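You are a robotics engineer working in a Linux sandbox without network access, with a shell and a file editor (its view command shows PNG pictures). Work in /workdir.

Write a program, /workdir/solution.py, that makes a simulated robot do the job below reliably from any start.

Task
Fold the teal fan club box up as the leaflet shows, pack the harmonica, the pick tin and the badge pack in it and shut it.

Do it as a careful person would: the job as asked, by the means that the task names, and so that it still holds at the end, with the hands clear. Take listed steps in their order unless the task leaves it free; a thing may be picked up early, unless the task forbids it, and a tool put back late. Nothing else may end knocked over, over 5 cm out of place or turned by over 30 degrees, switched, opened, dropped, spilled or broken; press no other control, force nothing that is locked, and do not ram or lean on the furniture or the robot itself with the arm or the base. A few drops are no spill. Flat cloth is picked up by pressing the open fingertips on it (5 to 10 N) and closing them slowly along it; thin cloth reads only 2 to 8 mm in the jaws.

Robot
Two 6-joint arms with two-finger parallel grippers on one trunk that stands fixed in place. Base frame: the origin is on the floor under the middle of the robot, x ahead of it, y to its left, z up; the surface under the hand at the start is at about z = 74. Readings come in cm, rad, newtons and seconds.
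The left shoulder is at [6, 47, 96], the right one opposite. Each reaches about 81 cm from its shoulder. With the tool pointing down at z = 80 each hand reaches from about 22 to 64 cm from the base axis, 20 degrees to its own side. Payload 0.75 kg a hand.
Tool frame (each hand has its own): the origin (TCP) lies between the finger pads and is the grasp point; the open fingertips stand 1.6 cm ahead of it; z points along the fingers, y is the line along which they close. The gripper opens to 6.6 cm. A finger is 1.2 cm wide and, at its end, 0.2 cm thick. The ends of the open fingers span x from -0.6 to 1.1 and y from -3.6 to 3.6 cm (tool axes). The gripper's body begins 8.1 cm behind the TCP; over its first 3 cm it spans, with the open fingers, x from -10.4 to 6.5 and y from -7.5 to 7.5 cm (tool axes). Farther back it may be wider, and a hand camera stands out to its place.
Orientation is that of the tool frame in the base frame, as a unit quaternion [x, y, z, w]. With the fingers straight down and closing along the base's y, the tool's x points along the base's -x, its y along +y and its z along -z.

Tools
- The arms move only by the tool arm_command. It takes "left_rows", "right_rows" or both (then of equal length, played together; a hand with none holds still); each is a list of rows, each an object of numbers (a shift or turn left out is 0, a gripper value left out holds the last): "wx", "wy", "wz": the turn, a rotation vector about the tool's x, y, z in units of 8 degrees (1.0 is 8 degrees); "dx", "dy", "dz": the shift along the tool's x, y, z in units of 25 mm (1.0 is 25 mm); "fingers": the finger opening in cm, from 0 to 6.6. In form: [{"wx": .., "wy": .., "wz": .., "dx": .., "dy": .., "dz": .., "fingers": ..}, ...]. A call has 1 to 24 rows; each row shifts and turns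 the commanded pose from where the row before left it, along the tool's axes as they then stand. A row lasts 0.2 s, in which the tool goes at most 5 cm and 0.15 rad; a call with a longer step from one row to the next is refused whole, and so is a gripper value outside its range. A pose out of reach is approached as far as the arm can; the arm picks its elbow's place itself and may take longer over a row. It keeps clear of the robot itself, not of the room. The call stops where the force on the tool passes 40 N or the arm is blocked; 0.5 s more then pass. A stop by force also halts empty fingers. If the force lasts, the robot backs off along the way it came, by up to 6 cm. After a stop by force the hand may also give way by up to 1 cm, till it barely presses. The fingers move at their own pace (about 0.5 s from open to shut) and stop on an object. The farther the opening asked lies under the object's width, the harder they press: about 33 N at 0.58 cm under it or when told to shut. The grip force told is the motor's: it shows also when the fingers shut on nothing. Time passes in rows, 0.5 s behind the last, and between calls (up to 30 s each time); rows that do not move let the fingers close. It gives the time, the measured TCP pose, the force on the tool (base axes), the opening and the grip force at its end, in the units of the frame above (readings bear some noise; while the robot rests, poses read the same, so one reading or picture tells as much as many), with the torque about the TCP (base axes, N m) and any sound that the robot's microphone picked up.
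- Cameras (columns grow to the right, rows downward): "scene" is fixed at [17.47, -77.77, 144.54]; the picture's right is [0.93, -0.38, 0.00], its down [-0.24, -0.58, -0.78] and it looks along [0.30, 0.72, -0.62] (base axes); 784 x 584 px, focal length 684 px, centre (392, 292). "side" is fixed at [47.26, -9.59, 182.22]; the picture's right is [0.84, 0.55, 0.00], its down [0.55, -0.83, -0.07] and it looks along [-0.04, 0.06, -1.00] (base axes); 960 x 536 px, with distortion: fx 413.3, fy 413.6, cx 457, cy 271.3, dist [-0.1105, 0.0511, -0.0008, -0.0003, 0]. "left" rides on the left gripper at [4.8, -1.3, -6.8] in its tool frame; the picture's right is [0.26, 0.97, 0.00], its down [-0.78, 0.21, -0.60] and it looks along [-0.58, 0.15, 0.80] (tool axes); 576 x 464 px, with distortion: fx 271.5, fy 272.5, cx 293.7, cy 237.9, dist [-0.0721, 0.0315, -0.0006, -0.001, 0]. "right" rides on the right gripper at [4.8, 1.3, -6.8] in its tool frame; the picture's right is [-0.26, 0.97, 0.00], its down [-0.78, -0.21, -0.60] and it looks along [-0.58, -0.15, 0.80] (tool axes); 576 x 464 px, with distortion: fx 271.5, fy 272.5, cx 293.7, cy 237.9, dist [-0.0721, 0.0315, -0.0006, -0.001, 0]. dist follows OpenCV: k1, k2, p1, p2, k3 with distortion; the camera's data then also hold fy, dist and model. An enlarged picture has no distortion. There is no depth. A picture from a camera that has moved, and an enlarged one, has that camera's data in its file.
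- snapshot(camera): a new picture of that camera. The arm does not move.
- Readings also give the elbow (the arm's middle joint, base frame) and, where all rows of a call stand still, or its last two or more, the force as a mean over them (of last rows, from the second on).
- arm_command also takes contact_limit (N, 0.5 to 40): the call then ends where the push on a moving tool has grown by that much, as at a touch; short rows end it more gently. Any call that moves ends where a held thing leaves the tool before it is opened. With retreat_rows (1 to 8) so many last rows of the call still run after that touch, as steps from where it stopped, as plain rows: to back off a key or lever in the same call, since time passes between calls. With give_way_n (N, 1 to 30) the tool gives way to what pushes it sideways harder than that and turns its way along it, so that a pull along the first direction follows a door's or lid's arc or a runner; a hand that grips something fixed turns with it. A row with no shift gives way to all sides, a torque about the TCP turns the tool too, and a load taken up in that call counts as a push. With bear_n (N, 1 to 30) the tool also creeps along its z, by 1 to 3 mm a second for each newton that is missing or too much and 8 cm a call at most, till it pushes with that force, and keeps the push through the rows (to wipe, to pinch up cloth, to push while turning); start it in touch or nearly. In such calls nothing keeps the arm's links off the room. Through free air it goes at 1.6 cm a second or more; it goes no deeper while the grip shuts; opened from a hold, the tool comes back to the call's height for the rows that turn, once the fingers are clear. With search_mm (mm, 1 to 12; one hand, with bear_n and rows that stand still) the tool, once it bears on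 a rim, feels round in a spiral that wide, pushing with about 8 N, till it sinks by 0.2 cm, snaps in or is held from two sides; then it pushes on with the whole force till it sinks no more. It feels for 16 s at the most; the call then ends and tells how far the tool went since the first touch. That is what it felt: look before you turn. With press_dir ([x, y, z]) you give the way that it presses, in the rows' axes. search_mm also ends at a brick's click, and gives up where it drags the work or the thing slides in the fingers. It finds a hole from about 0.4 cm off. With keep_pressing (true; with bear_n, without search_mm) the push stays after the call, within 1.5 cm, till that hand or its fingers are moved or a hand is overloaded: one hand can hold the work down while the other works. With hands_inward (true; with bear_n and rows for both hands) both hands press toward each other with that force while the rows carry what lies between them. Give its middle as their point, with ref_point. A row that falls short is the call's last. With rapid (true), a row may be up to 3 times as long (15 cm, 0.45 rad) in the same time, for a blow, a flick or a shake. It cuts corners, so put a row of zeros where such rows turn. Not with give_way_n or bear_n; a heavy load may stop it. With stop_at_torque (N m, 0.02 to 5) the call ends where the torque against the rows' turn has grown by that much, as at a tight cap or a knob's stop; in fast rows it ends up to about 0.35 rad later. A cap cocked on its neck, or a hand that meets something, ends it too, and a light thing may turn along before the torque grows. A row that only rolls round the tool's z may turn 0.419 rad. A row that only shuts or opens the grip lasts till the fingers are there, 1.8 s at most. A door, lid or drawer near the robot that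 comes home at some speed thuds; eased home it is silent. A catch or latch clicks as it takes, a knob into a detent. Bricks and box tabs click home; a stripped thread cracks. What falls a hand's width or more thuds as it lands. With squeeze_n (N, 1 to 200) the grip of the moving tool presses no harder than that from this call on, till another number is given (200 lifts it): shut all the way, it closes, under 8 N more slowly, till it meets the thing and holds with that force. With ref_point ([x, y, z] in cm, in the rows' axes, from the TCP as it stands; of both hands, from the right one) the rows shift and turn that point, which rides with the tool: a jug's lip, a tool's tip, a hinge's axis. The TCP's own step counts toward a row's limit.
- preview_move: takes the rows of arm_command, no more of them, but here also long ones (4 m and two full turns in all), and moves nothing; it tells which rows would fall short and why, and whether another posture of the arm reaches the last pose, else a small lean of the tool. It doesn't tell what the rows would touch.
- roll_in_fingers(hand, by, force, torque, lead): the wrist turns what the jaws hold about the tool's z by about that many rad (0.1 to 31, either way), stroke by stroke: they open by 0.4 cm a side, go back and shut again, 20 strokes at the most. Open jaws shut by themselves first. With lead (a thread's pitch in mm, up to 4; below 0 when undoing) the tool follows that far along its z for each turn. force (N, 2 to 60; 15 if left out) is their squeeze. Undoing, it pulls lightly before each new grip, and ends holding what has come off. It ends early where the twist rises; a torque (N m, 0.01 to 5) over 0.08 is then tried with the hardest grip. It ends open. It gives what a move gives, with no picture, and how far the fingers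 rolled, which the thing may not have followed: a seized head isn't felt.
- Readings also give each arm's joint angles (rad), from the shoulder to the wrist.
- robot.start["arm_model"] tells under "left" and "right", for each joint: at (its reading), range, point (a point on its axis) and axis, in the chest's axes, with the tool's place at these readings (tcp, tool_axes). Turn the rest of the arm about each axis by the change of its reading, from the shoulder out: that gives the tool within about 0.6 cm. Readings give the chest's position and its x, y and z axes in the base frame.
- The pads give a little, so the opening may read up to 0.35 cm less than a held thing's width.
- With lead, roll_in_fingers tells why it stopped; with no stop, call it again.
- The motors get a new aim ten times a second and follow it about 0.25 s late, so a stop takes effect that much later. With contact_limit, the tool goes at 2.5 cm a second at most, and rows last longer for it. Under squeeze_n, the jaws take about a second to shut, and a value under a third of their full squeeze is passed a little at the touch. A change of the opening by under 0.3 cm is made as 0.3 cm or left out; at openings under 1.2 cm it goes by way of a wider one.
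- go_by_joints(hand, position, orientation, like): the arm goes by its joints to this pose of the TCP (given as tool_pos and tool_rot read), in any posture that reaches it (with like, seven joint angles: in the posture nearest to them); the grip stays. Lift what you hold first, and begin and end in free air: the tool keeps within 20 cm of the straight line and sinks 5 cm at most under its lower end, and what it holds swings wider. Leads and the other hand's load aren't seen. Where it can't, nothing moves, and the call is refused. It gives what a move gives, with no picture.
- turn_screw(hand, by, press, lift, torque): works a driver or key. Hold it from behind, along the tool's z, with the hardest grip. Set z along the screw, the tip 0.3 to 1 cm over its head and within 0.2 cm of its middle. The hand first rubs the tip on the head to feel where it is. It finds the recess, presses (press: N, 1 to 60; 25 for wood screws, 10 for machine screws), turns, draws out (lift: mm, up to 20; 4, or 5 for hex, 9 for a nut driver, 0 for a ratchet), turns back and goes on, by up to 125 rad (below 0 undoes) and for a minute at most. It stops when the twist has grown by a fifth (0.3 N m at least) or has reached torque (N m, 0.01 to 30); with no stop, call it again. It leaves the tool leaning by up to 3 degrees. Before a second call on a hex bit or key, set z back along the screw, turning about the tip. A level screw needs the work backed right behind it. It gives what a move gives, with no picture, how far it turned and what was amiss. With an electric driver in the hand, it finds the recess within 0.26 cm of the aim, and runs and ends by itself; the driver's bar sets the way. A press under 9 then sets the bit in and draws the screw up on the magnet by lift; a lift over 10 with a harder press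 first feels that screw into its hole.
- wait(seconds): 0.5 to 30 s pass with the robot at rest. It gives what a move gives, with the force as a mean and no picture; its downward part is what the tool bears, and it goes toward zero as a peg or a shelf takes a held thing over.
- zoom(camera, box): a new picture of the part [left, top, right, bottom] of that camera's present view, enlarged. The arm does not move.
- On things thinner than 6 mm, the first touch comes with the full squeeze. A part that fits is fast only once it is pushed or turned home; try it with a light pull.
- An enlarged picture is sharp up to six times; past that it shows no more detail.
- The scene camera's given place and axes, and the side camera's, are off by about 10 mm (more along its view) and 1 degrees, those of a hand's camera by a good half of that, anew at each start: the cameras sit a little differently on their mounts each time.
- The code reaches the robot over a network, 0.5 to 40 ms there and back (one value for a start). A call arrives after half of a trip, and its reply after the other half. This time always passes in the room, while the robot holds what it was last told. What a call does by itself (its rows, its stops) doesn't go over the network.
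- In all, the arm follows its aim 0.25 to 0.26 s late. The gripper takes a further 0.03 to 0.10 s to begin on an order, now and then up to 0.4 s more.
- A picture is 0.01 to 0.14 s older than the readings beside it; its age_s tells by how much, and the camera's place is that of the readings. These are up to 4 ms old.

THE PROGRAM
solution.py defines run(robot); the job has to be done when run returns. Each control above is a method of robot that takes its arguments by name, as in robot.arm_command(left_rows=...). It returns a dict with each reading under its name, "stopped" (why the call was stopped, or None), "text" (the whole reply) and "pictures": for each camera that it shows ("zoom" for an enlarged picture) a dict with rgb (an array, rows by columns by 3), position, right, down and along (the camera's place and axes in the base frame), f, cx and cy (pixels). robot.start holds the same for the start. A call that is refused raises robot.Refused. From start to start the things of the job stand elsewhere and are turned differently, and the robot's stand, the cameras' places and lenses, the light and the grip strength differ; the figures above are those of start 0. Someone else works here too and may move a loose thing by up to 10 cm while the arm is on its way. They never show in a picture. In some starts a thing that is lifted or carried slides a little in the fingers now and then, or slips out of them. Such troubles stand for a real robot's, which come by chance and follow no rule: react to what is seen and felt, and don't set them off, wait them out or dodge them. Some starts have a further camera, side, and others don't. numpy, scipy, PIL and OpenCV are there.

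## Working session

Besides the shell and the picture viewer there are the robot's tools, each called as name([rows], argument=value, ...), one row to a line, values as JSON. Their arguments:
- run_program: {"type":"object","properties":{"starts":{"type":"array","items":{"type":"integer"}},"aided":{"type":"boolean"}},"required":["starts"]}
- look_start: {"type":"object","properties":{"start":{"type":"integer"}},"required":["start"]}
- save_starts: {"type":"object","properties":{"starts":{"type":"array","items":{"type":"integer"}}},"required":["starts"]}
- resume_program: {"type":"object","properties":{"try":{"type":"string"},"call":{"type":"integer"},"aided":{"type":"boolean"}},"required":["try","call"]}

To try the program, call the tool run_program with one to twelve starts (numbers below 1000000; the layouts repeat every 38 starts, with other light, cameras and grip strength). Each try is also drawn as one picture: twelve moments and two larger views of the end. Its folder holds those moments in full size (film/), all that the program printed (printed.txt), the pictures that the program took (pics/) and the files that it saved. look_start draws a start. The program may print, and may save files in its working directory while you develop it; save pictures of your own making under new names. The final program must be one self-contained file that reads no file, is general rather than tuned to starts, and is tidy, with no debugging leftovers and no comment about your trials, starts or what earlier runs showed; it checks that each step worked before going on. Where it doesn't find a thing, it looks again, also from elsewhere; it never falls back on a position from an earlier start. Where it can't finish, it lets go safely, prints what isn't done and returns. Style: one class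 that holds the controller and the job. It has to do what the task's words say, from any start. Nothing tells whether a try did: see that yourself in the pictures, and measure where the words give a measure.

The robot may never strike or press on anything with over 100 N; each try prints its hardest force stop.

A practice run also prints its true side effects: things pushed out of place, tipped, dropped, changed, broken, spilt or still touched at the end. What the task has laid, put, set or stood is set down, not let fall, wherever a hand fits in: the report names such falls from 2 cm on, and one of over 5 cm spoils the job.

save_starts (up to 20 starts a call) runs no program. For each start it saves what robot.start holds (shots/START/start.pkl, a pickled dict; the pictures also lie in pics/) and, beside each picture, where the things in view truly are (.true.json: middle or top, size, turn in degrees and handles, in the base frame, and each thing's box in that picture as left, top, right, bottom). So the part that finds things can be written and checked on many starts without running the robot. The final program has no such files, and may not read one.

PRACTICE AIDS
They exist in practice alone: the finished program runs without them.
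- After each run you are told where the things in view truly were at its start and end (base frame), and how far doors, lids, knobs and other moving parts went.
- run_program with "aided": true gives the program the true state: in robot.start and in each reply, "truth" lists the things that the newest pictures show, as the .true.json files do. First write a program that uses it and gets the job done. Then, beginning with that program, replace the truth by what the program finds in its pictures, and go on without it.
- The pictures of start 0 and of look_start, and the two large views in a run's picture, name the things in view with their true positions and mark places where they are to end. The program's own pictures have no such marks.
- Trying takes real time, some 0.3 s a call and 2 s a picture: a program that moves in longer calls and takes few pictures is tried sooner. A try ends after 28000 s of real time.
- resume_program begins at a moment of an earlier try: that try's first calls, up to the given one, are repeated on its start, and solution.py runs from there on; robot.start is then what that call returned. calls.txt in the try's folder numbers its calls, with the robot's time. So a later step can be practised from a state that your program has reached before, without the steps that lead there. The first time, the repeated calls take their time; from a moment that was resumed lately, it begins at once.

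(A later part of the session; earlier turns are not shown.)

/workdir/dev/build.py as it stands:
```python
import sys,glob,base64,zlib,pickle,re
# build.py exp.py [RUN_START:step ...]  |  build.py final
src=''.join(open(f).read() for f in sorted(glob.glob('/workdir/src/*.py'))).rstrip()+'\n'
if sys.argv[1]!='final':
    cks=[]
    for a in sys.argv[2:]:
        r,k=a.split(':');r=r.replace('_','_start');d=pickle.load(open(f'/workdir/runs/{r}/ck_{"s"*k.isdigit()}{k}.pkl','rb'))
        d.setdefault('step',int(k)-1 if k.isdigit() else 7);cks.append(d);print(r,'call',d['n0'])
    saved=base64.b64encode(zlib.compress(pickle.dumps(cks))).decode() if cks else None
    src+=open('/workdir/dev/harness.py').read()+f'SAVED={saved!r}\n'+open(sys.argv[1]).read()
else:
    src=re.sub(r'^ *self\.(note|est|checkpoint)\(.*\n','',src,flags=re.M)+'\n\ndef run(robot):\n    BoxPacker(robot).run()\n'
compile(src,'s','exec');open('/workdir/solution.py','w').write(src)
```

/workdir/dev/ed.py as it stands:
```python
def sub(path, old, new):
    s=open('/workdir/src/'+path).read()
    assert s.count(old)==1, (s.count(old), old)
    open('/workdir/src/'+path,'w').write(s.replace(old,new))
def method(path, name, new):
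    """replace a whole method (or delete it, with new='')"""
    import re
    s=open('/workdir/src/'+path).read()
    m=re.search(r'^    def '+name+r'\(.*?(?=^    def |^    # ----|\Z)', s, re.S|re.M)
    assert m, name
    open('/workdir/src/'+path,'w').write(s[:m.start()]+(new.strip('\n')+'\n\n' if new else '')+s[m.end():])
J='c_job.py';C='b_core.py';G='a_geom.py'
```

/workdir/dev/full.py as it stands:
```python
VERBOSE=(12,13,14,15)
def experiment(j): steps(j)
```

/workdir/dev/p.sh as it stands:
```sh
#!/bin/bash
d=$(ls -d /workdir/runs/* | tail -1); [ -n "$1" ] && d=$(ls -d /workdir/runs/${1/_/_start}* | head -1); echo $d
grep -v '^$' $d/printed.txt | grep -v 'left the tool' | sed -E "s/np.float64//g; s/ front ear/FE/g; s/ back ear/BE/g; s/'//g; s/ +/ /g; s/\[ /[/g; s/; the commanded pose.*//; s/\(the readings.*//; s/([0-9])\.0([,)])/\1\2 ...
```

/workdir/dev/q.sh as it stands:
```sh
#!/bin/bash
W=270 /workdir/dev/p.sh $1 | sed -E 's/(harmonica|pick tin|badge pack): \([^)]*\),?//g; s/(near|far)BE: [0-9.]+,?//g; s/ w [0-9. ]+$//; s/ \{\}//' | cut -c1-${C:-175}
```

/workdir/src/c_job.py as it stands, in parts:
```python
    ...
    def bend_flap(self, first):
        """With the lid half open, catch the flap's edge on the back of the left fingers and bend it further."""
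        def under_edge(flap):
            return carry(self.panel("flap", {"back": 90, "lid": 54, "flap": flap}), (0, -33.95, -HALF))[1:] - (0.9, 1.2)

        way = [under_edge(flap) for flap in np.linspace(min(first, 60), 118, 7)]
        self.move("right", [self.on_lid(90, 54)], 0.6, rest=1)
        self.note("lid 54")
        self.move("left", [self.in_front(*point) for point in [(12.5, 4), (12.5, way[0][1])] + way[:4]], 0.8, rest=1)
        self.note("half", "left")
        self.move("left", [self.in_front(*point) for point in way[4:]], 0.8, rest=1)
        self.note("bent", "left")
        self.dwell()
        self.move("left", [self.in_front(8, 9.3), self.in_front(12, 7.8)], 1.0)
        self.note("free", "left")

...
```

resume_program(try="072_start123", call=979, aided=true)

```text
start 123: the program ran to its end; ended at 1821 s after 121 calls; force stops 0; side effects: none; picture: runs/075_start123/film.png
truly, at the start (base frame, cm): teal fan club box middle [41.7, -7.4, 74.2], turned 179.0 degrees; harmonica middle [47.4, 23.4, 75.8], turned 39.0 degrees; teal fan club box inside top [41.7, -7.6, 74.3], turned 179.0 degrees; pick tin middle [42.3, 29.7, 75.8], turned 39.0 degrees; badge pack middle [36.3, 37.0, 75.9], turned 39.0 degrees; picking board middle [41.4, 30.8, 74.4], turned 39.0 degrees; teal fan club box right side middle [31.1, -7.1, 74.2], turned to -0.0 degrees (shut 90.0, open 0.0); teal fan club box right front ear middle [31.4, 4.1, 74.2], turned to -0.0 degrees (shut 90.0, open 0.0); teal fan club box front wall middle [42.0, 3.8, 74.2], turned to -0.0 degrees (shut 90.0, open 0.0); teal fan club box wall top middle [42.1, 6.6, 74.2], turned to -0.0 degrees (shut 90.0, open 0.0); teal fan club box inner wall middle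 [42.2, 9.4, 74.2], turned to 0.0 degrees (shut 90.0, open 0.0); teal fan club box right back ear middle [30.8, -18.2, 74.2], turned to -0.0 degrees (shut 90.0, open 0.0); teal fan club box back wall middle [41.5, -18.6, 74.2], turned to -0.1 degrees (shut 90.0, open 0.0); teal fan club box left side middle [52.4, -7.7, 74.2], turned to -0.0 degrees (shut 90.0, open 0.0); teal fan club box left front ear middle [52.7, 3.6, 74.2], turned to -0.0 degrees (shut 90.0, open 0.0); teal fan club box left back ear middle [52.1, -18.8, 74.2], turned to -0.0 degrees (shut 90.0, open 0.0)
truly, at the end (base frame, cm): teal fan club box middle [35.2, -10.7, 74.1], turned 179.0 degrees; harmonica middle [34.4, -15.8, 75.2], turned -1.0 degrees; teal fan club box inside top [35.2, -10.9, 74.3], turned 179.0 degrees; pick tin middle [31.9, -8.9, 75.2], turned -91.0 degrees; badge pack middle [38.7, -9.0, 75.3], turned 89.0 degrees; teal fan club box right back ear middle [29.6, -18.9, 76.7], turned to 89.4 degrees (shut 90.0, open 0.0); teal fan club box back wall middle [35.0, -19.5, 76.7], turned to 87.3 degrees (shut 90.0, open 0.0); picking board middle [41.4, 30.8, 74.4], turned 39.0 degrees; teal fan club box left back ear middle [40.4, -19.2, 76.7], turned to 89.4 degrees (shut 90.0, open 0.0); teal fan club box lid middle [35.2, -11.4, 79.4], turned to 91.1 degrees (shut 90.0, open 0.0); teal fan club box right lid wing middle [27.5, -10.9, 77.4], turned to 90.6 degrees (shut 90.0, open 0.0); teal fan club box right side middle [27.0, -10.5, 76.7], turned to 89.4 degrees (shut 90.0, open 0.0); teal fan club box left lid wing middle [42.9, -11.2, 77.4], turned to 88.9 degrees (shut 90.0, open 0.0); teal fan club box left side middle [43.4, -10.9, 76.7], turned to 89.4 degrees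 (shut 90.0, open 0.0); teal fan club box wall top middle [35.4, -2.4, 79.2], turned to 90.1 degrees (shut 90.0, open 0.0); teal fan club box lid flap middle [35.3, -3.2, 77.5], turned to 88.3 degrees (shut 90.0, open 0.0)
truly, parts that move: teal fan club box right side turns from 90 (shut) to 0 (open) degrees: -0 at the start, -0 to 89.4 on the way, 89.4 at the end; teal fan club box right front ear turns from 90 (shut) to 0 (open) degrees: -0 at the start, -0 to 89.9 on the way, 89.6 at the end; teal fan club box front wall turns from 90 (shut) to 0 (open) degrees: -0 at the start, -0 to 90.6 on the way, 89.4 at the end; teal fan club box wall top turns from 90 (shut) to 0 (open) degrees: -0 at the start, -0 to 91.3 on the way, 90.1 at the end; teal fan club box inner wall turns from 90 (shut) to 0 (open) degrees: 0 at the start, 0 to 101.1 on the way, 89.1 at the end; teal fan club box right back ear turns from 90 (shut) to 0 (open) degrees: -0 at the start, -0 to 90 on the way, 89.4 at the end; teal fan club box back wall turns from 90 (shut) to 0 (open) degrees: -0.1 at the start, -0.1 to 90.5 on the way, 87.3 at the end; teal fan club box left side turns from 90 (shut) to 0 (open) degrees: -0 at the start, -0 to 89.4 on the way, 89.4 at the end
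```

```bash
cd /workdir; dev/q.sh 075_123 | grep -v swing
```

```text
/workdir/runs/075_start123
## 15 shut the lid
 lid seen 983 (34.7,-10.3,0,0) aim [0.07 -20 24.09] is [0.27 -20.1 24.03] F [-4 -1 -2.]
 est [35.1 -9.9 0.2] {top: (93,1),inner: (88,2)}
 ridge 992 (34.7,-10.5,-1,0) {top: 80.5,inner: 98.6} aim [0 7 5.] is [0.13 7.1 4.96] F [-2 4 21.]
 lid 40 1007 (34.8,-10.5,-1,0) aim [0 -3.43 10.38] is [0.08 -3.44 10.28] F [-5 -4 2.]
 lid 54 1010 (34.8,-10.4,0,0) {lid: 53.4} aim [-0 -2.78 9.66] is [0.17 -2.87 9.59] F [-4 -5 2.]
 half 1013 (34.9,-10.3,-1,0) {flap: 95.3} aim [0 6.18 10.12] is [0.07 6.5 9.84] F [-3 8 2.]
 bent 1015 (34.9,-10.3,-1,0) {flap: 126.0} aim [0 4.22 9.2 ] is [0.08 4.38 9.14] F [-4 7 2.]
 free 1018 (35,-10.3,-1,0) {flap: 75.3} aim [0 12 7.8] is [0.32 12.1 7.49] F [5 -5 -4.]
 lid 67 1020 (35,-10.3,-1,0) {lid: 66.9} aim [-0 -1.84 8.13] is [0.19 -1.97 8.02] F [-1 -2 3.]
 tucked 1022 (35,-10.3,-1,0) {flap: 117.6,} aim [0 6.2 7 ] is [-0.12 6.26 6.85] F [-4 7 2.]
 lid 72 1024 (35.1,-10.2,-1,0) aim [-0 6.3 7 ] is [0.12 6.44 6.78] F [-0 -0 -3.]
 lid 76 1026 (35.1,-10.2,-1,0) {lid: 74.2} aim [-0 6.6 6.8] is [0.3 6.84 6.53] F [3 -3 -4.]
shut the lid: INJECTED at lid 76
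 hitch 1026 (35.1,-10.2,-1,0) aim [-0 -1.42 6.97] is [0.37 -1.52 7.21] F [-2 -4 6.]
 recovered 1040 (35.1,-10.5,-1,0) {back: 46.8,lid: 38,flap: 75.2,} aim [0.08 -2 25.75] is [0.14 -2.01 25.68] F [6 7 1.]
 est [35.5 -9.9 -0.3] {top: (93,1),inner: (88,2),lid: (35,1)}
 lid seen 1042 (35.1,-10.5,-1,0) aim [0.02 -14.71 26.23] is [0.19 -14.75 26.36] F [6 4 1.]
 est [35.5 -9.9 -0.3] {top: (93,1),inner: (88,2),back: (50,1),lid: (34,1),far wing: (92,1)}
 ridge 1050 (35.1,-10.5,-1,0) {top: 89.2} aim [-0 7 5.] is [-0.43 7.21 4.85] F [-6 9 24.]
 lid 40 1061 (35.2,-10.5,-1,0) aim [0 -2.95 9.88] is [0.18 -3.11 9.71] F [-3 -4 -1.]
 lid 54 1064 (35.2,-10.5,-1,0) {back: 88.5,lid: 55.8} aim [-0 -2.78 9.66] is [0.2 -2.99 9.62] F [-3 -4 1.]
 half 1067 (35.2,-10.5,-1,0) {back: 82.9,lid: 63.6,flap: 100.6} aim [0 6.11 10.06] is [0.11 6.06 10.39] F [-4 6 2.]
 bent 1069 (35.2,-10.6,-1,0) {flap: 123.0} aim [0 4.22 9.2 ] is [0.3 4.43 9.43] F [-4 7 2.]
 free 1072 (35.2,-10.6,-1,0) {flap: 75.3} aim [0 12 7.8] is [-0.07 12.06 7.8 ] F [5 -5 -4.]
 lid 67 1074 (35.2,-10.6,-1,0) {back: 86.2,lid: 71.9} aim [-0 -1.84 8.13] is [0.16 -1.86 8.19] F [-2 -3 2.]
 tucked 1076 (35.2,-10.6,-1,0) {flap: 107.5} aim [0 6.2 7 ] is [0.36 6.53 6.98] F [-4 6 3.]
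 lid 72 1078 (35.2,-10.6,-1,0) {lid: 76.6} aim [-0 6.3 7 ] is [0.24 6.6 6.8 ] F [3 -2 -1.]
 lid 76 1080 (35.2,-10.7,-1,0) {lid: 80.4,flap: 104,} aim [-0 6.6 6.8] is [0.3 6.97 6.6 ] F [4 -5 -2.]
 lid 80 1082 (35.2,-10.7,-1,0) {lid: 83.8,flap: 92.1} aim [-0 7 6.6] is [0.19 7.36 6.34] F [6 -5 -5.]
 lid 80 1082 (35.2,-10.7,-1,0) aim [-0 -1.31 6.49] is [0.24 -1.35 6.57] F [-3 -4 3.]
 lid 81 1085 (35.2,-10.7,-1,0) aim [-0 -1.28 6.37] is [0.25 -1.27 6.48] F [-3 -3 4.]
 press 0 1087 (35.2,-10.7,-1,0) {back: 90.3,lid: 88.8} aim [-0 -1.16 5.28] is [0.13 -0.79 5.51] F [1 -1 4.]
 shut 1093 (35.2,-10.7,-1,0) {back: 87.3,lid: 91.1,flap: 88.3} aim [0.08 -0.77 25.4 ] is [0.11 -0.8 25.38] F [1 1 -3.]
 shut? True lid 89.8 3.7 out 1.000 1095 (35.2,-10.7,-1,0) aim [-6.28 0.26 27.32] is [-6.14 0.18 27.14] F [-2 -4 -2.]
== checkpoint s16 call 1095 t 1816.3
 end 1100 (35.2,-10.7,-1,0) aim [-5.87 -21.86 24.29] is [-5.85 -21.87 24.32] F [0 1 0.]
FINAL {front: 89,top: 90,inner: 89,back: 87,lid: 91,flap: 88,near: 89,nearFE: 90,near wing: 91,far: 89,far wing: 89}
```

```bash
cd /workdir && python3 - <<'EOF'
exec(open('/workdir/dev/ed.py').read())
sub(J,"min(first, 60), 118, 7)","min(first, 60), 112, 7)")
EOF
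python3 dev/build.py dev/full.py && python3 dev/mock.py 9 | tail -2 | cut -c1-200; cat dev/sum.sh
```

```text
ok 804 1037
hands/stand/table/card/items {1: [9.0, 0.0, 2.7, 2.0, 9.0], 4: [9.0, 4.8, 2.0, 0.1, 9.0], 5: [4.2, 1.3, 2.0, 0.1, 9.0], 7: [2.1, 1.3, 5.8, 0.1, 0.9], 10: [9.0, 1.0, 2.5, 1.8, 9.0], 15: [5.1, 9.0, 5.4,
#!/bin/bash
# sum.sh [from run number]: one line per try, with hitches
n=${1:-$(ls /workdir/runs | tail -1 | cut -c1-3)}
for d in /workdir/runs/*; do k=$(basename $d | cut -c1-3); [ $((10#$k)) -ge $((10#$n)) ] || continue
echo "#### $(basename $d) $(grep '^== checkpoint' $d/printed.txt | tail -1 | cut -c14-) calls $(wc -l < $d/calls.txt)"; grep -E '^[a-z][a-z ]*: |^FINAL|Error|^Not done|thud' $d/printed.txt | sed -E "s/ front ear/FE/g; s/ back ear/BE/g; s/'//g" | cut -c1-200; done; date
```

run_program(starts=[20,21,22,23,24,25,26,27,126,127,128,129], aided=true)

```text
start 20: the program ran to its end; ended at 1575 s after 922 calls; force stops 3, the hardest at 43 N; side effects: none; picture: runs/076_start20/film.png
truly, at the start (base frame, cm): teal fan club box middle [50.0, -20.2, 74.1], turned -158.0 degrees; harmonica middle [58.2, 21.0, 75.8], turned 127.0 degrees; teal fan club box inside top [50.0, -20.4, 74.3], turned -158.0 degrees; pick tin middle [51.8, 16.3, 75.8], turned 127.0 degrees; badge pack middle [44.2, 10.6, 75.9], turned 127.0 degrees; teal fan club box right front ear middle [35.9, -13.7, 74.1], turned to -0.0 degrees (shut 90.0, open 0.0); teal fan club box wall top middle [44.8, -7.2, 74.1], turned to -0.0 degrees (shut 90.0, open 0.0); teal fan club box right side middle [40.1, -24.1, 74.1], turned to -0.0 degrees (shut 90.0, open 0.0); teal fan club box front wall middle [45.9, -9.8, 74.1], turned to -0.0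 degrees (shut 90.0, open 0.0); teal fan club box inner wall middle [43.8, -4.6, 74.1], turned to 0.0 degrees (shut 90.0, open 0.0); picking board middle [50.6, 15.4, 74.4], turned 127.0 degrees; teal fan club box left front ear middle [55.7, -5.8, 74.1], turned to -0.0 degrees (shut 90.0, open 0.0); teal fan club box right back ear middle [44.2, -34.5, 74.1], turned to 0.0 degrees (shut 90.0, open 0.0); teal fan club box left side middle [59.9, -16.3, 74.1], turned to -0.0 degrees (shut 90.0, open 0.0); teal fan club box back wall middle [54.1, -30.6, 74.1], turned to -0.0 degrees (shut 90.0, open 0.0); teal fan club box left back ear middle [64.0, -26.6, 74.1], turned to 0.0 degrees (shut 90.0, open 0.0)
truly, at the end (base frame, cm): teal fan club box middle [35.5, -9.7, 74.1], turned 178.0 degrees; harmonica middle [34.6, -14.8, 75.2], turned 179.0 degrees; teal fan club box inside top [35.5, -9.8, 74.3], turned 178.0 degrees; pick tin middle [32.1, -8.1, 75.2], turned 91.0 degrees; badge pack middle [38.7, -7.9, 75.3], turned 88.0 degrees; teal fan club box right back ear middle [29.9, -17.9, 76.7], turned to 89.8 degrees (shut 90.0, open 0.0); teal fan club box back wall middle [35.2, -18.3, 76.7], turned to 90.3 degrees (shut 90.0, open 0.0); teal fan club box left back ear middle [40.6, -18.2, 76.7], turned to 89.8 degrees (shut 90.0, open 0.0); teal fan club box lid middle [35.5, -10.1, 79.1], turned to 89.9 degrees (shut 90.0, open 0.0); teal fan club box right lid wing middle [27.8, -9.6, 77.2], turned to 90.4 degrees (shut 90.0, open 0.0); teal fan club box right side middle [27.3, -9.4, 76.7], turned to 89.2 degrees (shut 90.0, open 0.0); teal fan club box left lid wing middle [43.1, -10.0, 77.2], turned to 92.5 degrees (shut 90.0, open 0.0); teal fan club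 box left side middle [43.7, -9.9, 76.7], turned to 89.2 degrees (shut 90.0, open 0.0); picking board middle [50.6, 15.3, 74.4], turned 127.0 degrees; teal fan club box wall top middle [35.7, -1.3, 79.2], turned to 88.7 degrees (shut 90.0, open 0.0); teal fan club box lid flap middle [35.7, -2.0, 77.0], turned to 90.3 degrees (shut 90.0, open 0.0)
truly, parts that move: teal fan club box right front ear turns from 90 (shut) to 0 (open) degrees: -0 at the start, -18.5 to 143.8 on the way, 89.6 at the end; teal fan club box wall top turns from 90 (shut) to 0 (open) degrees: -0 at the start, -3.3 to 94 on the way, 88.7 at the end; teal fan club box right side turns from 90 (shut) to 0 (open) degrees: -0 at the start, -0 to 142.8 on the way, 89.2 at the end; teal fan club box front wall turns from 90 (shut) to 0 (open) degrees: -0 at the start, -1.4 to 97.8 on the way, 89.4 at the end; teal fan club box inner wall turns from 90 (shut) to 0 (open) degrees: 0 at the start, -1 to 127 on the way, 90.5 at the end; teal fan club box left front ear turns from 90 (shut) to 0 (open) degrees: -0 at the start, -17.8 to 146 on the way, 89.6 at the end; teal fan club box right back ear turns from 90 (shut) to 0 (open) degrees: 0 at the start, -18.4 to 137 on the way, 89.8 at the end; teal fan club box left side turns from 90 (shut) to 0 (open) degrees: -0 at the start, -0 to 142.5 on the way, 89.2 at the end

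start 21: the program ran to its end; ended at 1742 s after 1021 calls; force stops 7, the hardest at 46 N; side effects: none; picture: runs/076_start21/film.png
truly, at the start (base frame, cm): teal fan club box middle [31.5, -18.3, 74.2], turned -164.0 degrees; harmonica middle [48.4, 26.2, 75.8], turned 137.0 degrees; teal fan club box inside top [31.5, -18.4, 74.3], turned -164.0 degrees; pick tin middle [43.0, 20.3, 75.8], turned 137.0 degrees; badge pack middle [36.5, 13.3, 75.9], turned 137.0 degrees; teal fan club box front wall middle [28.3, -7.5, 74.2], turned to -0.0 degrees (shut 90.0, open 0.0); teal fan club box left side middle [41.7, -15.3, 74.2], turned to -0.0 degrees (shut 90.0, open 0.0); teal fan club box wall top middle [27.5, -4.8, 74.2], turned to -0.0 degrees (shut 90.0, open 0.0); teal fan club box left front ear middle [38.5, -4.5, 74.2], turned to -0.0 degrees (shut 90.0, open 0.0); teal fan club box inner wall middle [26.7, -2.1, 74.2], turned to 0.0 degrees (shut 90.0, open 0.0); teal fan club box right side middle [21.2, -21.3, 74.2], turned to -0.0 degrees (shut 90.0, open 0.0); picking board middle [41.9, 19.2, 74.4], turned 137.0 degrees; teal fan club box right front ear middle [18.1, -10.5, 74.2], turned to -0.0 degrees (shut 90.0, open 0.0); teal fan club box back wall middle [34.6, -29.0, 74.2], turned to -0.1 degrees (shut 90.0, open 0.0); teal fan club box left back ear middle [44.8, -25.9, 74.2], turned to -0.0 degrees (shut 90.0, open 0.0); teal fan club box right back ear middle [24.4, -31.9, 74.2], turned to -0.0 degrees (shut 90.0, open 0.0)
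truly, at the end (base frame, cm): teal fan club box middle [35.8, -9.5, 74.1], turned -179.0 degrees; harmonica middle [35.4, -14.7, 75.2], turned -179.0 degrees; teal fan club box inside top [35.8, -9.7, 74.3], turned -179.0 degrees; pick tin middle [32.7, -7.6, 75.2], turned 92.0 degrees; badge pack middle [39.2, -7.7, 75.3], turned -88.0 degrees; teal fan club box right back ear middle [30.5, -17.9, 76.7], turned to 89.4 degrees (shut 90.0, open 0.0); teal fan club box back wall middle [35.9, -18.3, 76.7], turned to 87.3 degrees (shut 90.0, open 0.0); teal fan club box left back ear middle [41.2, -17.8, 76.7], turned to 89.4 degrees (shut 90.0, open 0.0); teal fan club box lid middle [35.8, -10.3, 79.5], turned to 90.4 degrees (shut 90.0, open 0.0); picking board middle [42.0, 19.2, 74.4], turned 137.0 degrees; teal fan club box right lid wing middle [28.0, -10.0, 77.5], turned to 89.6 degrees (shut 90.0, open 0.0); teal fan club box right side middle [27.6, -9.6, 76.7], turned to 89.4 degrees (shut 90.0, open 0.0); teal fan club box left lid wing middle [43.4, -9.8, 77.5], turned to 90.4 degrees (shut 90.0, open 0.0); teal fan club box left side middle [43.9, -9.4, 76.7], turned to 89.4 degrees (shut 90.0, open 0.0); teal fan club box wall top middle [35.7, -1.2, 79.2], turned to 90.4 degrees (shut 90.0, open 0.0); teal fan club box lid flap middle [35.7, -2.0, 77.7], turned to 88.8 degrees (shut 90.0, open 0.0)
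truly, parts that move: teal fan club box front wall turns from 90 (shut) to 0 (open) degrees: -0 at the start, -1.5 to 95 on the way, 89.4 at the end; teal fan club box left side turns from 90 (shut) to 0 (open) degrees: -0 at the start, -0 to 142.6 on the way, 89.4 at the end; teal fan club box wall top turns from 90 (shut) to 0 (open) degrees: -0 at the start, -3.5 to 94 on the way, 90.4 at the end; teal fan club box left front ear turns from 90 (shut) to 0 (open) degrees: -0 at the start, -17.9 to 140.2 on the way, 89.6 at the end; teal fan club box inner wall turns from 90 (shut) to 0 (open) degrees: 0 at the start, -0.1 to 123.7 on the way, 88.8 at the end; teal fan club box right side turns from 90 (shut) to 0 (open) degrees: -0 at the start, -0 to 141.8 on the way, 89.4 at the end; teal fan club box right front ear turns from 90 (shut) to 0 (open) degrees: -0 at the start, -14.9 to 136.9 on the way, 89.6 at the end; teal fan club box back wall turns from 90 (shut) to 0 (open) degrees: -0.1 at the start, -1 to 90.5 on the way, 87.3 at the end

start 22: the program ran to its end; ended at 1478 s after 874 calls; force stops 1, the hardest at 40 N; side effects: none; picture: runs/076_start22/film.png
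truly, at the start (base frame, cm): teal fan club box middle [30.9, -23.3, 74.2], turned -178.0 degrees; harmonica middle [31.0, 12.9, 75.8], turned -48.0 degrees; teal fan club box inside top [30.9, -23.4, 74.3], turned -178.0 degrees; pick tin middle [36.9, 18.3, 75.8], turned -48.0 degrees; badge pack middle [44.0, 24.6, 75.9], turned -48.0 degrees; picking board middle [38.0, 19.3, 74.4], turned -48.0 degrees; teal fan club box inner wall middle [30.3, -6.5, 74.2], turned to 0.0 degrees (shut 90.0, open 0.0); teal fan club box wall top middle [30.4, -9.3, 74.2], turned to -0.0 degrees (shut 90.0, open 0.0); teal fan club box front wall middle [30.5, -12.1, 74.2], turned to -0.0 degrees (shut 90.0, open 0.0); teal fan club box right front ear middle [19.9, -12.4, 74.2], turned to -0.0 degrees (shut 90.0, open 0.0); teal fan club box left front ear middle [41.1, -11.7, 74.2], turned to -0.0 degrees (shut 90.0, open 0.0); teal fan club box right side middle [20.2, -23.6, 74.2], turned to -0.0 degrees (shut 90.0, open 0.0); teal fan club box left side middle [41.5, -22.9, 74.2], turned to -0.0 degrees (shut 90.0, open 0.0); teal fan club box back wall middle [31.2, -34.4, 74.2], turned to -0.1 degrees (shut 90.0, open 0.0); teal fan club box right back ear middle [20.6, -34.7, 74.2], turned to -0.0 degrees (shut 90.0, open 0.0); teal fan club box left back ear middle [41.9, -34.0, 74.2], turned to -0.0 degrees (shut 90.0, open 0.0)
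truly, at the end (base frame, cm): teal fan club box middle [35.6, -9.9, 74.1], turned 178.0 degrees; harmonica middle [35.1, -15.2, 75.2], turned 178.0 degrees; teal fan club box inside top [35.6, -10.1, 74.3], turned 178.0 degrees; pick tin middle [32.5, -8.1, 75.2], turned 94.0 degrees; badge pack middle [38.9, -8.3, 75.3], turned -93.0 degrees; teal fan club box right back ear middle [29.9, -18.0, 76.7], turned to 89.4 degrees (shut 90.0, open 0.0); teal fan club box back wall middle [35.3, -18.7, 76.7], turned to 87.4 degrees (shut 90.0, open 0.0); teal fan club box left back ear middle [40.6, -18.5, 76.7], turned to 89.4 degrees (shut 90.0, open 0.0); picking board middle [38.0, 19.3, 74.4], turned -48.0 degrees; teal fan club box lid middle [35.6, -10.6, 79.3], turned to 91.7 degrees (shut 90.0, open 0.0); teal fan club box right lid wing middle [27.9, -9.9, 77.3], turned to 90.2 degrees (shut 90.0, open 0.0); teal fan club box right side middle [27.5, -9.5, 76.7], turned to 89.3 degrees (shut 90.0, open 0.0); teal fan club box left lid wing middle [43.3, -10.6, 77.3], turned to 90.4 degrees (shut 90.0, open 0.0); teal fan club box left side middle [43.8, -10.2, 76.7], turned to 89.3 degrees (shut 90.0, open 0.0); teal fan club box wall top middle [36.0, -1.5, 79.2], turned to 89.2 degrees (shut 90.0, open 0.0); teal fan club box lid flap middle [36.0, -2.4, 77.4], turned to 87.8 degrees (shut 90.0, open 0.0)
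truly, parts that move: teal fan club box inner wall turns from 90 (shut) to 0 (open) degrees: 0 at the start, -0.1 to 126.4 on the way, 89.9 at the end; teal fan club box wall top turns from 90 (shut) to 0 (open) degrees: -0 at the start, -3.1 to 94 on the way, 89.2 at the end; teal fan club box front wall turns from 90 (shut) to 0 (open) degrees: -0 at the start, -1.1 to 94.6 on the way, 89.4 at the end; teal fan club box right front ear turns from 90 (shut) to 0 (open) degrees: -0 at the start, -19 to 136.5 on the way, 89.6 at the end; teal fan club box left front ear turns from 90 (shut) to 0 (open) degrees: -0 at the start, -14.7 to 142.3 on the way, 89.6 at the end; teal fan club box right side turns from 90 (shut) to 0 (open) degrees: -0 at the start, -0 to 143 on the way, 89.3 at the end; teal fan club box left side turns from 90 (shut) to 0 (open) degrees: -0 at the start, -0 to 141.6 on the way, 89.3 at the end; teal fan club box back wall turns from 90 (shut) to 0 (open) degrees: -0.1 at the start, -1.5 to 90.5 on the way, 87.4 at the end

start 23: the program ran to its end; ended at 1619 s after 953 calls; force stops 6, the hardest at 45 N; side effects: none; picture: runs/076_start23/film.png
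truly, at the start (base frame, cm): teal fan club box middle [44.8, -10.5, 74.1], turned -172.0 degrees; harmonica middle [29.8, 28.2, 75.8], turned -88.0 degrees; teal fan club box inside top [44.8, -10.6, 74.3], turned -172.0 degrees; pick tin middle [37.8, 28.5, 75.8], turned -88.0 degrees; badge pack middle [47.3, 28.9, 75.9], turned -88.0 degrees; teal fan club box right front ear middle [32.7, -0.8, 74.1], turned to -0.0 degrees (shut 90.0, open 0.0); teal fan club box right side middle [34.3, -11.9, 74.1], turned to -0.0 degrees (shut 90.0, open 0.0); teal fan club box front wall middle [43.3, 0.6, 74.1], turned to -0.0 degrees (shut 90.0, open 0.0); teal fan club box wall top middle [42.9, 3.4, 74.1], turned to -0.0 degrees (shut 90.0, open 0.0); picking board middle [39.3, 28.6, 74.4], turned -88.0 degrees; teal fan club box inner wall middle [42.5, 6.2, 74.1], turned to 0.0 degrees (shut 90.0, open 0.0); teal fan club box right back ear middle [35.8, -23.0, 74.1], turned to 0.0 degrees (shut 90.0, open 0.0); teal fan club box left front ear middle [53.8, 2.1, 74.1], turned to -0.0 degrees (shut 90.0, open 0.0); teal fan club box back wall middle [46.3, -21.6, 74.1], turned to -0.0 degrees (shut 90.0, open 0.0); teal fan club box left side middle [55.4, -9.0, 74.1], turned to -0.0 degrees (shut 90.0, open 0.0); teal fan club box left back ear middle [56.9, -20.0, 74.1], turned to 0.0 degrees (shut 90.0, open 0.0)
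truly, at the end (base frame, cm): teal fan club box middle [35.5, -9.5, 74.1], turned 180.0 degrees; harmonica middle [33.9, -15.9, 75.2], turned 179.0 degrees; teal fan club box inside top [35.5, -9.7, 74.3], turned 180.0 degrees; pick tin middle [32.3, -7.7, 75.2], turned 91.0 degrees; badge pack middle [38.7, -7.4, 75.3], turned -90.0 degrees; teal fan club box right back ear middle [30.0, -17.8, 76.7], turned to 89.6 degrees (shut 90.0, open 0.0); picking board middle [39.3, 28.5, 74.4], turned -88.0 degrees; teal fan club box back wall middle [35.4, -18.2, 76.7], turned to 89.8 degrees (shut 90.0, open 0.0); teal fan club box left back ear middle [40.8, -17.9, 76.7], turned to 89.6 degrees (shut 90.0, open 0.0); teal fan club box lid middle [35.5, -10.0, 79.1], turned to 90.4 degrees (shut 90.0, open 0.0); teal fan club box right lid wing middle [27.8, -9.6, 77.2], turned to 90.8 degrees (shut 90.0, open 0.0); teal fan club box right side middle [27.3, -9.5, 76.7], turned to 89.2 degrees (shut 90.0, open 0.0); teal fan club box left lid wing middle [43.2, -9.8, 77.2], turned to 88.7 degrees (shut 90.0, open 0.0); teal fan club box left side middle [43.7, -9.6, 76.7], turned to 89.2 degrees (shut 90.0, open 0.0); teal fan club box wall top middle [35.6, -1.2, 79.2], turned to 89.1 degrees (shut 90.0, open 0.0); teal fan club box lid flap middle [35.6, -1.9, 77.0], turned to 89.8 degrees (shut 90.0, open 0.0)
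truly, parts that move: teal fan club box right front ear turns from 90 (shut) to 0 (open) degrees: -0 at the start, -22.2 to 136.1 on the way, 89.6 at the end; teal fan club box right side turns from 90 (shut) to 0 (open) degrees: -0 at the start, -0 to 144.1 on the way, 89.2 at the end; teal fan club box front wall turns from 90 (shut) to 0 (open) degrees: -0 at the start, -0.7 to 94.2 on the way, 89.4 at the end; teal fan club box wall top turns from 90 (shut) to 0 (open) degrees: -0 at the start, -2.3 to 94 on the way, 89.1 at the end; teal fan club box inner wall turns from 90 (shut) to 0 (open) degrees: 0 at the start, -0.1 to 122 on the way, 90.1 at the end; teal fan club box right back ear turns from 90 (shut) to 0 (open) degrees: 0 at the start, -22.2 to 137 on the way, 89.6 at the end; teal fan club box left front ear turns from 90 (shut) to 0 (open) degrees: -0 at the start, -17.2 to 141.1 on the way, 89.6 at the end; teal fan club box back wall turns from 90 (shut) to 0 (open) degrees: -0 at the start, -1.6 to 90.5 on the way, 89.8 at the end

start 24: the program ran to its end; ended at 1426 s after 864 calls; force stops 3, the hardest at 50 N; side effects: none; picture: runs/076_start24/film.png
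truly, at the start (base frame, cm): teal fan club box middle [47.3, -9.2, 74.1], turned -178.0 degrees; harmonica middle [37.2, 32.5, 75.8], turned -141.0 degrees; teal fan club box inside top [47.3, -9.4, 74.3], turned -178.0 degrees; pick tin middle [42.3, 26.4, 75.8], turned -141.0 degrees; badge pack middle [48.3, 19.0, 75.9], turned -141.0 degrees; teal fan club box right side middle [36.7, -9.5, 74.1], turned to -0.0 degrees (shut 90.0, open 0.0); teal fan club box right front ear middle [36.4, 1.7, 74.1], turned to -0.0 degrees (shut 90.0, open 0.0); picking board middle [43.2, 25.2, 74.4], turned -141.0 degrees; teal fan club box front wall middle [47.0, 1.9, 74.1], turned to -0.0 degrees (shut 90.0, open 0.0); teal fan club box wall top middle [46.9, 4.8, 74.1], turned to -0.0 degrees (shut 90.0, open 0.0); teal fan club box right back ear middle [37.0, -20.7, 74.1], turned to 0.0 degrees (shut 90.0, open 0.0); teal fan club box inner wall middle [46.9, 7.6, 74.1], turned to 0.0 degrees (shut 90.0, open 0.0); teal fan club box back wall middle [47.7, -20.4, 74.1], turned to -0.0 degrees (shut 90.0, open 0.0); teal fan club box left side middle [58.0, -8.9, 74.1], turned to -0.0 degrees (shut 90.0, open 0.0); teal fan club box left front ear middle [57.7, 2.3, 74.1], turned to -0.0 degrees (shut 90.0, open 0.0); teal fan club box right lid wing middle [38.3, -31.7, 74.1], turned to 0.0 degrees (shut 90.0, open 0.0)
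truly, at the end (base frame, cm): teal fan club box middle [35.8, -9.6, 74.1], turned 180.0 degrees; harmonica middle [35.0, -14.3, 75.2], turned 2.0 degrees; teal fan club box inside top [35.8, -9.8, 74.3], turned 180.0 degrees; pick tin middle [32.6, -7.9, 75.2], turned 93.0 degrees; badge pack middle [39.1, -7.5, 75.3], turned 90.0 degrees; teal fan club box right back ear middle [30.4, -18.0, 76.7], turned to 89.4 degrees (shut 90.0, open 0.0); teal fan club box back wall middle [35.8, -18.4, 76.7], turned to 87.3 degrees (shut 90.0, open 0.0); teal fan club box left back ear middle [41.1, -18.0, 76.7], turned to 89.4 degrees (shut 90.0, open 0.0); picking board middle [43.3, 25.2, 74.4], turned -141.0 degrees; teal fan club box lid middle [35.8, -10.4, 79.4], turned to 91.0 degrees (shut 90.0, open 0.0); teal fan club box right lid wing middle [28.1, -9.9, 77.5], turned to 91.1 degrees (shut 90.0, open 0.0); teal fan club box right side middle [27.6, -9.6, 76.7], turned to 89.4 degrees (shut 90.0, open 0.0); teal fan club box left lid wing middle [43.4, -10.0, 77.5], turned to 91.7 degrees (shut 90.0, open 0.0); teal fan club box left side middle [44.0, -9.7, 76.7], turned to 89.4 degrees (shut 90.0, open 0.0); teal fan club box wall top middle [35.8, -1.3, 79.2], turned to 90.4 degrees (shut 90.0, open 0.0); teal fan club box lid flap middle [35.8, -2.1, 77.6], turned to 88.4 degrees (shut 90.0, open 0.0)
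truly, parts that move: teal fan club box right side turns from 90 (shut) to 0 (open) degrees: -0 at the start, -0 to 142.7 on the way, 89.4 at the end; teal fan club box right front ear turns from 90 (shut) to 0 (open) degrees: -0 at the start, -18.4 to 136.9 on the way, 89.6 at the end; teal fan club box front wall turns from 90 (shut) to 0 (open) degrees: -0 at the start, -2.5 to 93.7 on the way, 89.4 at the end; teal fan club box wall top turns from 90 (shut) to 0 (open) degrees: -0 at the start, -1.8 to 94.1 on the way, 90.4 at the end; teal fan club box right back ear turns from 90 (shut) to 0 (open) degrees: 0 at the start, -18.3 to 137.1 on the way, 89.4 at the end; teal fan club box inner wall turns from 90 (shut) to 0 (open) degrees: 0 at the start, 0 to 122.8 on the way, 88.8 at the end; teal fan club box back wall turns from 90 (shut) to 0 (open) degrees: -0 at the start, -1.3 to 90.5 on the way, 87.3 at the end; teal fan club box left side turns from 90 (shut) to 0 (open) degrees: -0 at the start, -0 to 138.9 on the way, 89.4 at the end

start 25: the program ran to its end; ended at 1588 s after 951 calls; force stops 1, the hardest at 40 N; side effects: none; picture: runs/076_start25/film.png
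truly, at the start (base frame, cm): teal fan club box middle [26.0, -24.5, 74.2], turned 178.0 degrees; harmonica middle [35.7, 4.5, 75.8], turned 4.0 degrees; teal fan club box inside top [26.0, -24.7, 74.3], turned 178.0 degrees; pick tin middle [35.1, 12.5, 75.8], turned 4.0 degrees; badge pack middle [34.4, 22.0, 75.9], turned 4.0 degrees; picking board middle [35.0, 14.0, 74.4], turned 4.0 degrees; fan club box leaflet middle [60.1, -17.3, 87.3], turned -93.0 degrees; teal fan club box left side middle [36.7, -24.8, 74.2], turned to -0.0 degrees (shut 90.0, open 0.0); teal fan club box left front ear middle [36.9, -13.5, 74.2], turned to -0.0 degrees (shut 90.0, open 0.0); teal fan club box left back ear middle [36.3, -35.9, 74.2], turned to -0.0 degrees (shut 90.0, open 0.0); teal fan club box inner wall middle [26.5, -7.7, 74.2], turned to 0.0 degrees (shut 90.0, open 0.0); teal fan club box wall top middle [26.4, -10.5, 74.2], turned to -0.0 degrees (shut 90.0, open 0.0); teal fan club box front wall middle [26.3, -13.3, 74.2], turned to -0.0 degrees (shut 90.0, open 0.0); teal fan club box back wall middle [25.7, -35.7, 74.2], turned to -0.1 degrees (shut 90.0, open 0.0); teal fan club box left lid wing middle [35.0, -46.9, 74.1], turned to 0.0 degrees (shut 90.0, open 0.0); teal fan club box lid middle [25.4, -46.3, 74.1], turned to 0.1 degrees (shut 90.0, open 0.0)
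truly, at the end (base frame, cm): teal fan club box middle [35.3, -9.6, 74.1], turned -180.0 degrees; harmonica middle [34.9, -14.4, 75.2], turned 0.0 degrees; teal fan club box inside top [35.3, -9.7, 74.3], turned -180.0 degrees; pick tin middle [32.2, -7.7, 75.2], turned -89.0 degrees; badge pack middle [38.5, -7.8, 75.3], turned 90.0 degrees; teal fan club box right back ear middle [29.9, -17.9, 76.7], turned to 89.4 degrees (shut 90.0, open 0.0); teal fan club box back wall middle [35.3, -18.4, 76.7], turned to 87.4 degrees (shut 90.0, open 0.0); teal fan club box left back ear middle [40.7, -17.9, 76.7], turned to 89.4 degrees (shut 90.0, open 0.0); teal fan club box lid middle [35.3, -10.3, 79.3], turned to 91.5 degrees (shut 90.0, open 0.0); picking board middle [35.3, 14.5, 74.4], turned 5.0 degrees; teal fan club box right lid wing middle [27.6, -9.9, 77.4], turned to 91.2 degrees (shut 90.0, open 0.0); teal fan club box right side middle [27.1, -9.6, 76.7], turned to 89.4 degrees (shut 90.0, open 0.0); teal fan club box left lid wing middle [43.0, -9.9, 77.4], turned to 90.0 degrees (shut 90.0, open 0.0); teal fan club box left side middle [43.5, -9.6, 76.7], turned to 89.4 degrees (shut 90.0, open 0.0); teal fan club box wall top middle [35.3, -1.2, 79.1], turned to 91.2 degrees (shut 90.0, open 0.0); teal fan club box lid flap middle [35.3, -2.1, 77.4], turned to 88.0 degrees (shut 90.0, open 0.0)
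truly, parts that move: teal fan club box left side turns from 90 (shut) to 0 (open) degrees: -0 at the start, -0 to 143.2 on the way, 89.4 at the end; teal fan club box left front ear turns from 90 (shut) to 0 (open) degrees: -0 at the start, -19.6 to 140.2 on the way, 89.6 at the end; teal fan club box left back ear turns from 90 (shut) to 0 (open) degrees: -0 at the start, -19.6 to 142.3 on the way, 89.4 at the end; teal fan club box inner wall turns from 90 (shut) to 0 (open) degrees: 0 at the start, -0.1 to 122.9 on the way, 88 at the end; teal fan club box wall top turns from 90 (shut) to 0 (open) degrees: -0 at the start, -2.7 to 94 on the way, 91.2 at the end; teal fan club box front wall turns from 90 (shut) to 0 (open) degrees: -0 at the start, -0.9 to 94.8 on the way, 89.4 at the end; teal fan club box back wall turns from 90 (shut) to 0 (open) degrees: -0.1 at the start, -1 to 90.5 on the way, 87.4 at the end; teal fan club box left lid wing turns from 90 (shut) to 0 (open) degrees: 0 at the start, 0 to 152.4 on the way, 90 at the end

start 26: the program ran to its end; ended at 1264 s after 716 calls; force stops 3, the hardest at 45 N; side effects: none; picture: runs/076_start26/film.png
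truly, at the start (base frame, cm): teal fan club box middle [43.8, -6.3, 74.1], turned 179.0 degrees; harmonica middle [41.4, 26.0, 75.8], turned -117.0 degrees; teal fan club box inside top [43.8, -6.5, 74.3], turned 179.0 degrees; pick tin middle [48.5, 22.4, 75.8], turned -117.0 degrees; badge pack middle [57.0, 18.2, 75.9], turned -117.0 degrees; teal fan club box right side middle [33.2, -6.1, 74.1], turned to -0.0 degrees (shut 90.0, open 0.0); picking board middle [49.9, 21.8, 74.4], turned -117.0 degrees; teal fan club box inner wall middle [44.1, 10.5, 74.1], turned to 0.0 degrees (shut 90.0, open 0.0); teal fan club box wall top middle [44.1, 7.7, 74.1], turned to -0.0 degrees (shut 90.0, open 0.0); teal fan club box right front ear middle [33.4, 5.1, 74.1], turned to -0.0 degrees (shut 90.0, open 0.0); teal fan club box right back ear middle [33.0, -17.2, 74.1], turned to 0.0 degrees (shut 90.0, open 0.0); teal fan club box front wall middle [44.0, 4.9, 74.1], turned to -0.0 degrees (shut 90.0, open 0.0); teal fan club box back wall middle [43.6, -17.5, 74.1], turned to -0.0 degrees (shut 90.0, open 0.0); teal fan club box left front ear middle [54.7, 4.8, 74.1], turned to -0.0 degrees (shut 90.0, open 0.0); teal fan club box right lid wing middle [33.8, -28.3, 74.1], turned to 0.0 degrees (shut 90.0, open 0.0); teal fan club box left side middle [54.5, -6.5, 74.1], turned to -0.0 degrees (shut 90.0, open 0.0)
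truly, at the end (base frame, cm): teal fan club box middle [-7.3, -32.2, 5.1], turned -92.0 degrees; harmonica middle [41.4, 26.0, 75.8], turned -117.0 degrees; pick tin middle [48.5, 22.4, 75.8], turned -117.0 degrees; badge pack middle [57.0, 18.2, 75.9], turned -117.0 degrees; picking board middle [49.9, 21.8, 74.4], turned -117.0 degrees
truly, parts that move: teal fan club box right side turns from 90 (shut) to 0 (open) degrees: -0 at the start, -0 to 142.4 on the way, 89.8 at the end; teal fan club box inner wall turns from 90 (shut) to 0 (open) degrees: 0 at the start, -0.2 to 122.3 on the way, 86.9 at the end; teal fan club box wall top turns from 90 (shut) to 0 (open) degrees: -0 at the start, -3.6 to 94.2 on the way, 92.3 at the end; teal fan club box right front ear turns from 90 (shut) to 0 (open) degrees: -0 at the start, -17.3 to 129 on the way, 89.6 at the end; teal fan club box right back ear turns from 90 (shut) to 0 (open) degrees: 0 at the start, -17.3 to 137.1 on the way, 80.1 at the end; teal fan club box front wall turns from 90 (shut) to 0 (open) degrees: -0 at the start, -1.6 to 96.8 on the way, 89.4 at the end; teal fan club box back wall turns from 90 (shut) to 0 (open) degrees: -0 at the start, -2.2 to 4.2 on the way, -0.5 at the end; teal fan club box left front ear turns from 90 (shut) to 0 (open) degrees: -0 at the start, -25.6 to 139.5 on the way, 89.6 at the end

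start 27: the program ran to its end; ended at 1484 s after 900 calls; force stops 2, the hardest at 44 N; side effects: none; picture: runs/076_start27/film.png
truly, at the start (base frame, cm): teal fan club box middle [29.1, -14.2, 74.1], turned -180.0 degrees; harmonica middle [32.1, 18.8, 75.8], turned -40.0 degrees; teal fan club box inside top [29.1, -14.3, 74.3], turned -180.0 degrees; pick tin middle [37.2, 24.9, 75.8], turned -40.0 degrees; badge pack middle [43.3, 32.2, 75.9], turned -40.0 degrees; teal fan club box left front ear middle [39.7, -2.9, 74.1], turned to -0.0 degrees (shut 90.0, open 0.0); teal fan club box front wall middle [29.0, -3.0, 74.1], turned to -0.0 degrees (shut 90.0, open 0.0); teal fan club box wall top middle [29.0, -0.1, 74.1], turned to -0.0 degrees (shut 90.0, open 0.0); teal fan club box inner wall middle [29.0, 2.6, 74.1], turned to 0.0 degrees (shut 90.0, open 0.0); teal fan club box left side middle [39.7, -14.1, 74.1], turned to -0.0 degrees (shut 90.0, open 0.0); teal fan club box right front ear middle [18.4, -3.0, 74.1], turned to -0.0 degrees (shut 90.0, open 0.0); teal fan club box right side middle [18.4, -14.2, 74.1], turned to -0.0 degrees (shut 90.0, open 0.0); teal fan club box left back ear middle [39.8, -25.3, 74.1], turned to 0.0 degrees (shut 90.0, open 0.0); teal fan club box back wall middle [29.1, -25.3, 74.1], turned to -0.0 degrees (shut 90.0, open 0.0); picking board middle [38.2, 26.1, 74.4], turned -40.0 degrees; teal fan club box right back ear middle [18.5, -25.3, 74.1], turned to 0.0 degrees (shut 90.0, open 0.0)
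truly, at the end (base frame, cm): teal fan club box middle [35.1, -10.4, 74.1], turned 179.0 degrees; harmonica middle [34.7, -15.5, 75.2], turned 178.0 degrees; teal fan club box inside top [35.1, -10.6, 74.3], turned 179.0 degrees; pick tin middle [32.0, -8.4, 75.2], turned 93.0 degrees; badge pack middle [38.6, -8.4, 75.3], turned -90.0 degrees; teal fan club box right back ear middle [29.6, -18.7, 76.7], turned to 89.4 degrees (shut 90.0, open 0.0); teal fan club box back wall middle [34.9, -19.2, 76.7], turned to 87.4 degrees (shut 90.0, open 0.0); picking board middle [38.2, 26.1, 74.4], turned -40.0 degrees; teal fan club box left back ear middle [40.3, -18.9, 76.7], turned to 89.4 degrees (shut 90.0, open 0.0); teal fan club box lid middle [35.1, -11.1, 79.2], turned to 91.9 degrees (shut 90.0, open 0.0); teal fan club box right lid wing middle [27.4, -10.6, 77.3], turned to 90.8 degrees (shut 90.0, open 0.0); teal fan club box right side middle [26.9, -10.3, 76.7], turned to 89.5 degrees (shut 90.0, open 0.0); teal fan club box left lid wing middle [42.8, -10.9, 77.3], turned to 91.6 degrees (shut 90.0, open 0.0); teal fan club box left side middle [43.3, -10.6, 76.7], turned to 89.5 degrees (shut 90.0, open 0.0); teal fan club box wall top middle [35.3, -2.1, 79.1], turned to 91.8 degrees (shut 90.0, open 0.0); teal fan club box lid flap middle [35.3, -2.9, 77.3], turned to 87.7 degrees (shut 90.0, open 0.0)
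truly, parts that move: teal fan club box left front ear turns from 90 (shut) to 0 (open) degrees: -0 at the start, -19.6 to 141.3 on the way, 89.6 at the end; teal fan club box front wall turns from 90 (shut) to 0 (open) degrees: -0 at the start, -2.6 to 94.8 on the way, 89.4 at the end; teal fan club box wall top turns from 90 (shut) to 0 (open) degrees: -0 at the start, -3.7 to 94.1 on the way, 91.8 at the end; teal fan club box inner wall turns from 90 (shut) to 0 (open) degrees: 0 at the start, -0.1 to 121.9 on the way, 87.4 at the end; teal fan club box left side turns from 90 (shut) to 0 (open) degrees: -0 at the start, -0 to 143.3 on the way, 89.5 at the end; teal fan club box right front ear turns from 90 (shut) to 0 (open) degrees: -0 at the start, -16.9 to 133.5 on the way, 89.6 at the end; teal fan club box right side turns from 90 (shut) to 0 (open) degrees: -0 at the start, -0 to 142.2 on the way, 89.5 at the end; teal fan club box left back ear turns from 90 (shut) to 0 (open) degrees: 0 at the start, -19.6 to 141.7 on the way, 89.4 at the end

start 126: the program ran to its end; ended at 1725 s after 1035 calls; force stops 2, the hardest at 42 N; side effects: none; picture: runs/076_start126/film.png
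truly, at the start (base frame, cm): teal fan club box middle [48.5, -21.3, 74.2], turned 158.0 degrees; harmonica middle [40.3, 20.1, 75.8], turned -94.0 degrees; teal fan club box inside top [48.4, -21.5, 74.3], turned 158.0 degrees; pick tin middle [48.3, 19.5, 75.8], turned -94.0 degrees; badge pack middle [57.7, 18.8, 75.9], turned -94.0 degrees; picking board middle [49.8, 19.4, 74.4], turned -94.0 degrees; teal fan club box right side middle [38.6, -17.2, 74.2], turned to -0.0 degrees (shut 90.0, open 0.0); teal fan club box right front ear middle [42.9, -6.9, 74.2], turned to -0.0 degrees (shut 90.0, open 0.0); teal fan club box right back ear middle [34.4, -27.5, 74.2], turned to -0.0 degrees (shut 90.0, open 0.0); teal fan club box inner wall middle [54.9, -5.8, 74.2], turned to 0.0 degrees (shut 90.0, open 0.0); teal fan club box front wall middle [52.7, -11.0, 74.2], turned to -0.0 degrees (shut 90.0, open 0.0); teal fan club box wall top middle [53.8, -8.4, 74.2], turned to -0.0 degrees (shut 90.0, open 0.0); teal fan club box back wall middle [44.2, -31.7, 74.2], turned to -0.1 degrees (shut 90.0, open 0.0); teal fan club box right lid wing middle [31.1, -38.1, 74.1], turned to 0.0 degrees (shut 90.0, open 0.0); teal fan club box left side middle [58.3, -25.4, 74.2], turned to -0.0 degrees (shut 90.0, open 0.0); teal fan club box lid middle [40.1, -41.5, 74.1], turned to 0.1 degrees (shut 90.0, open 0.0)
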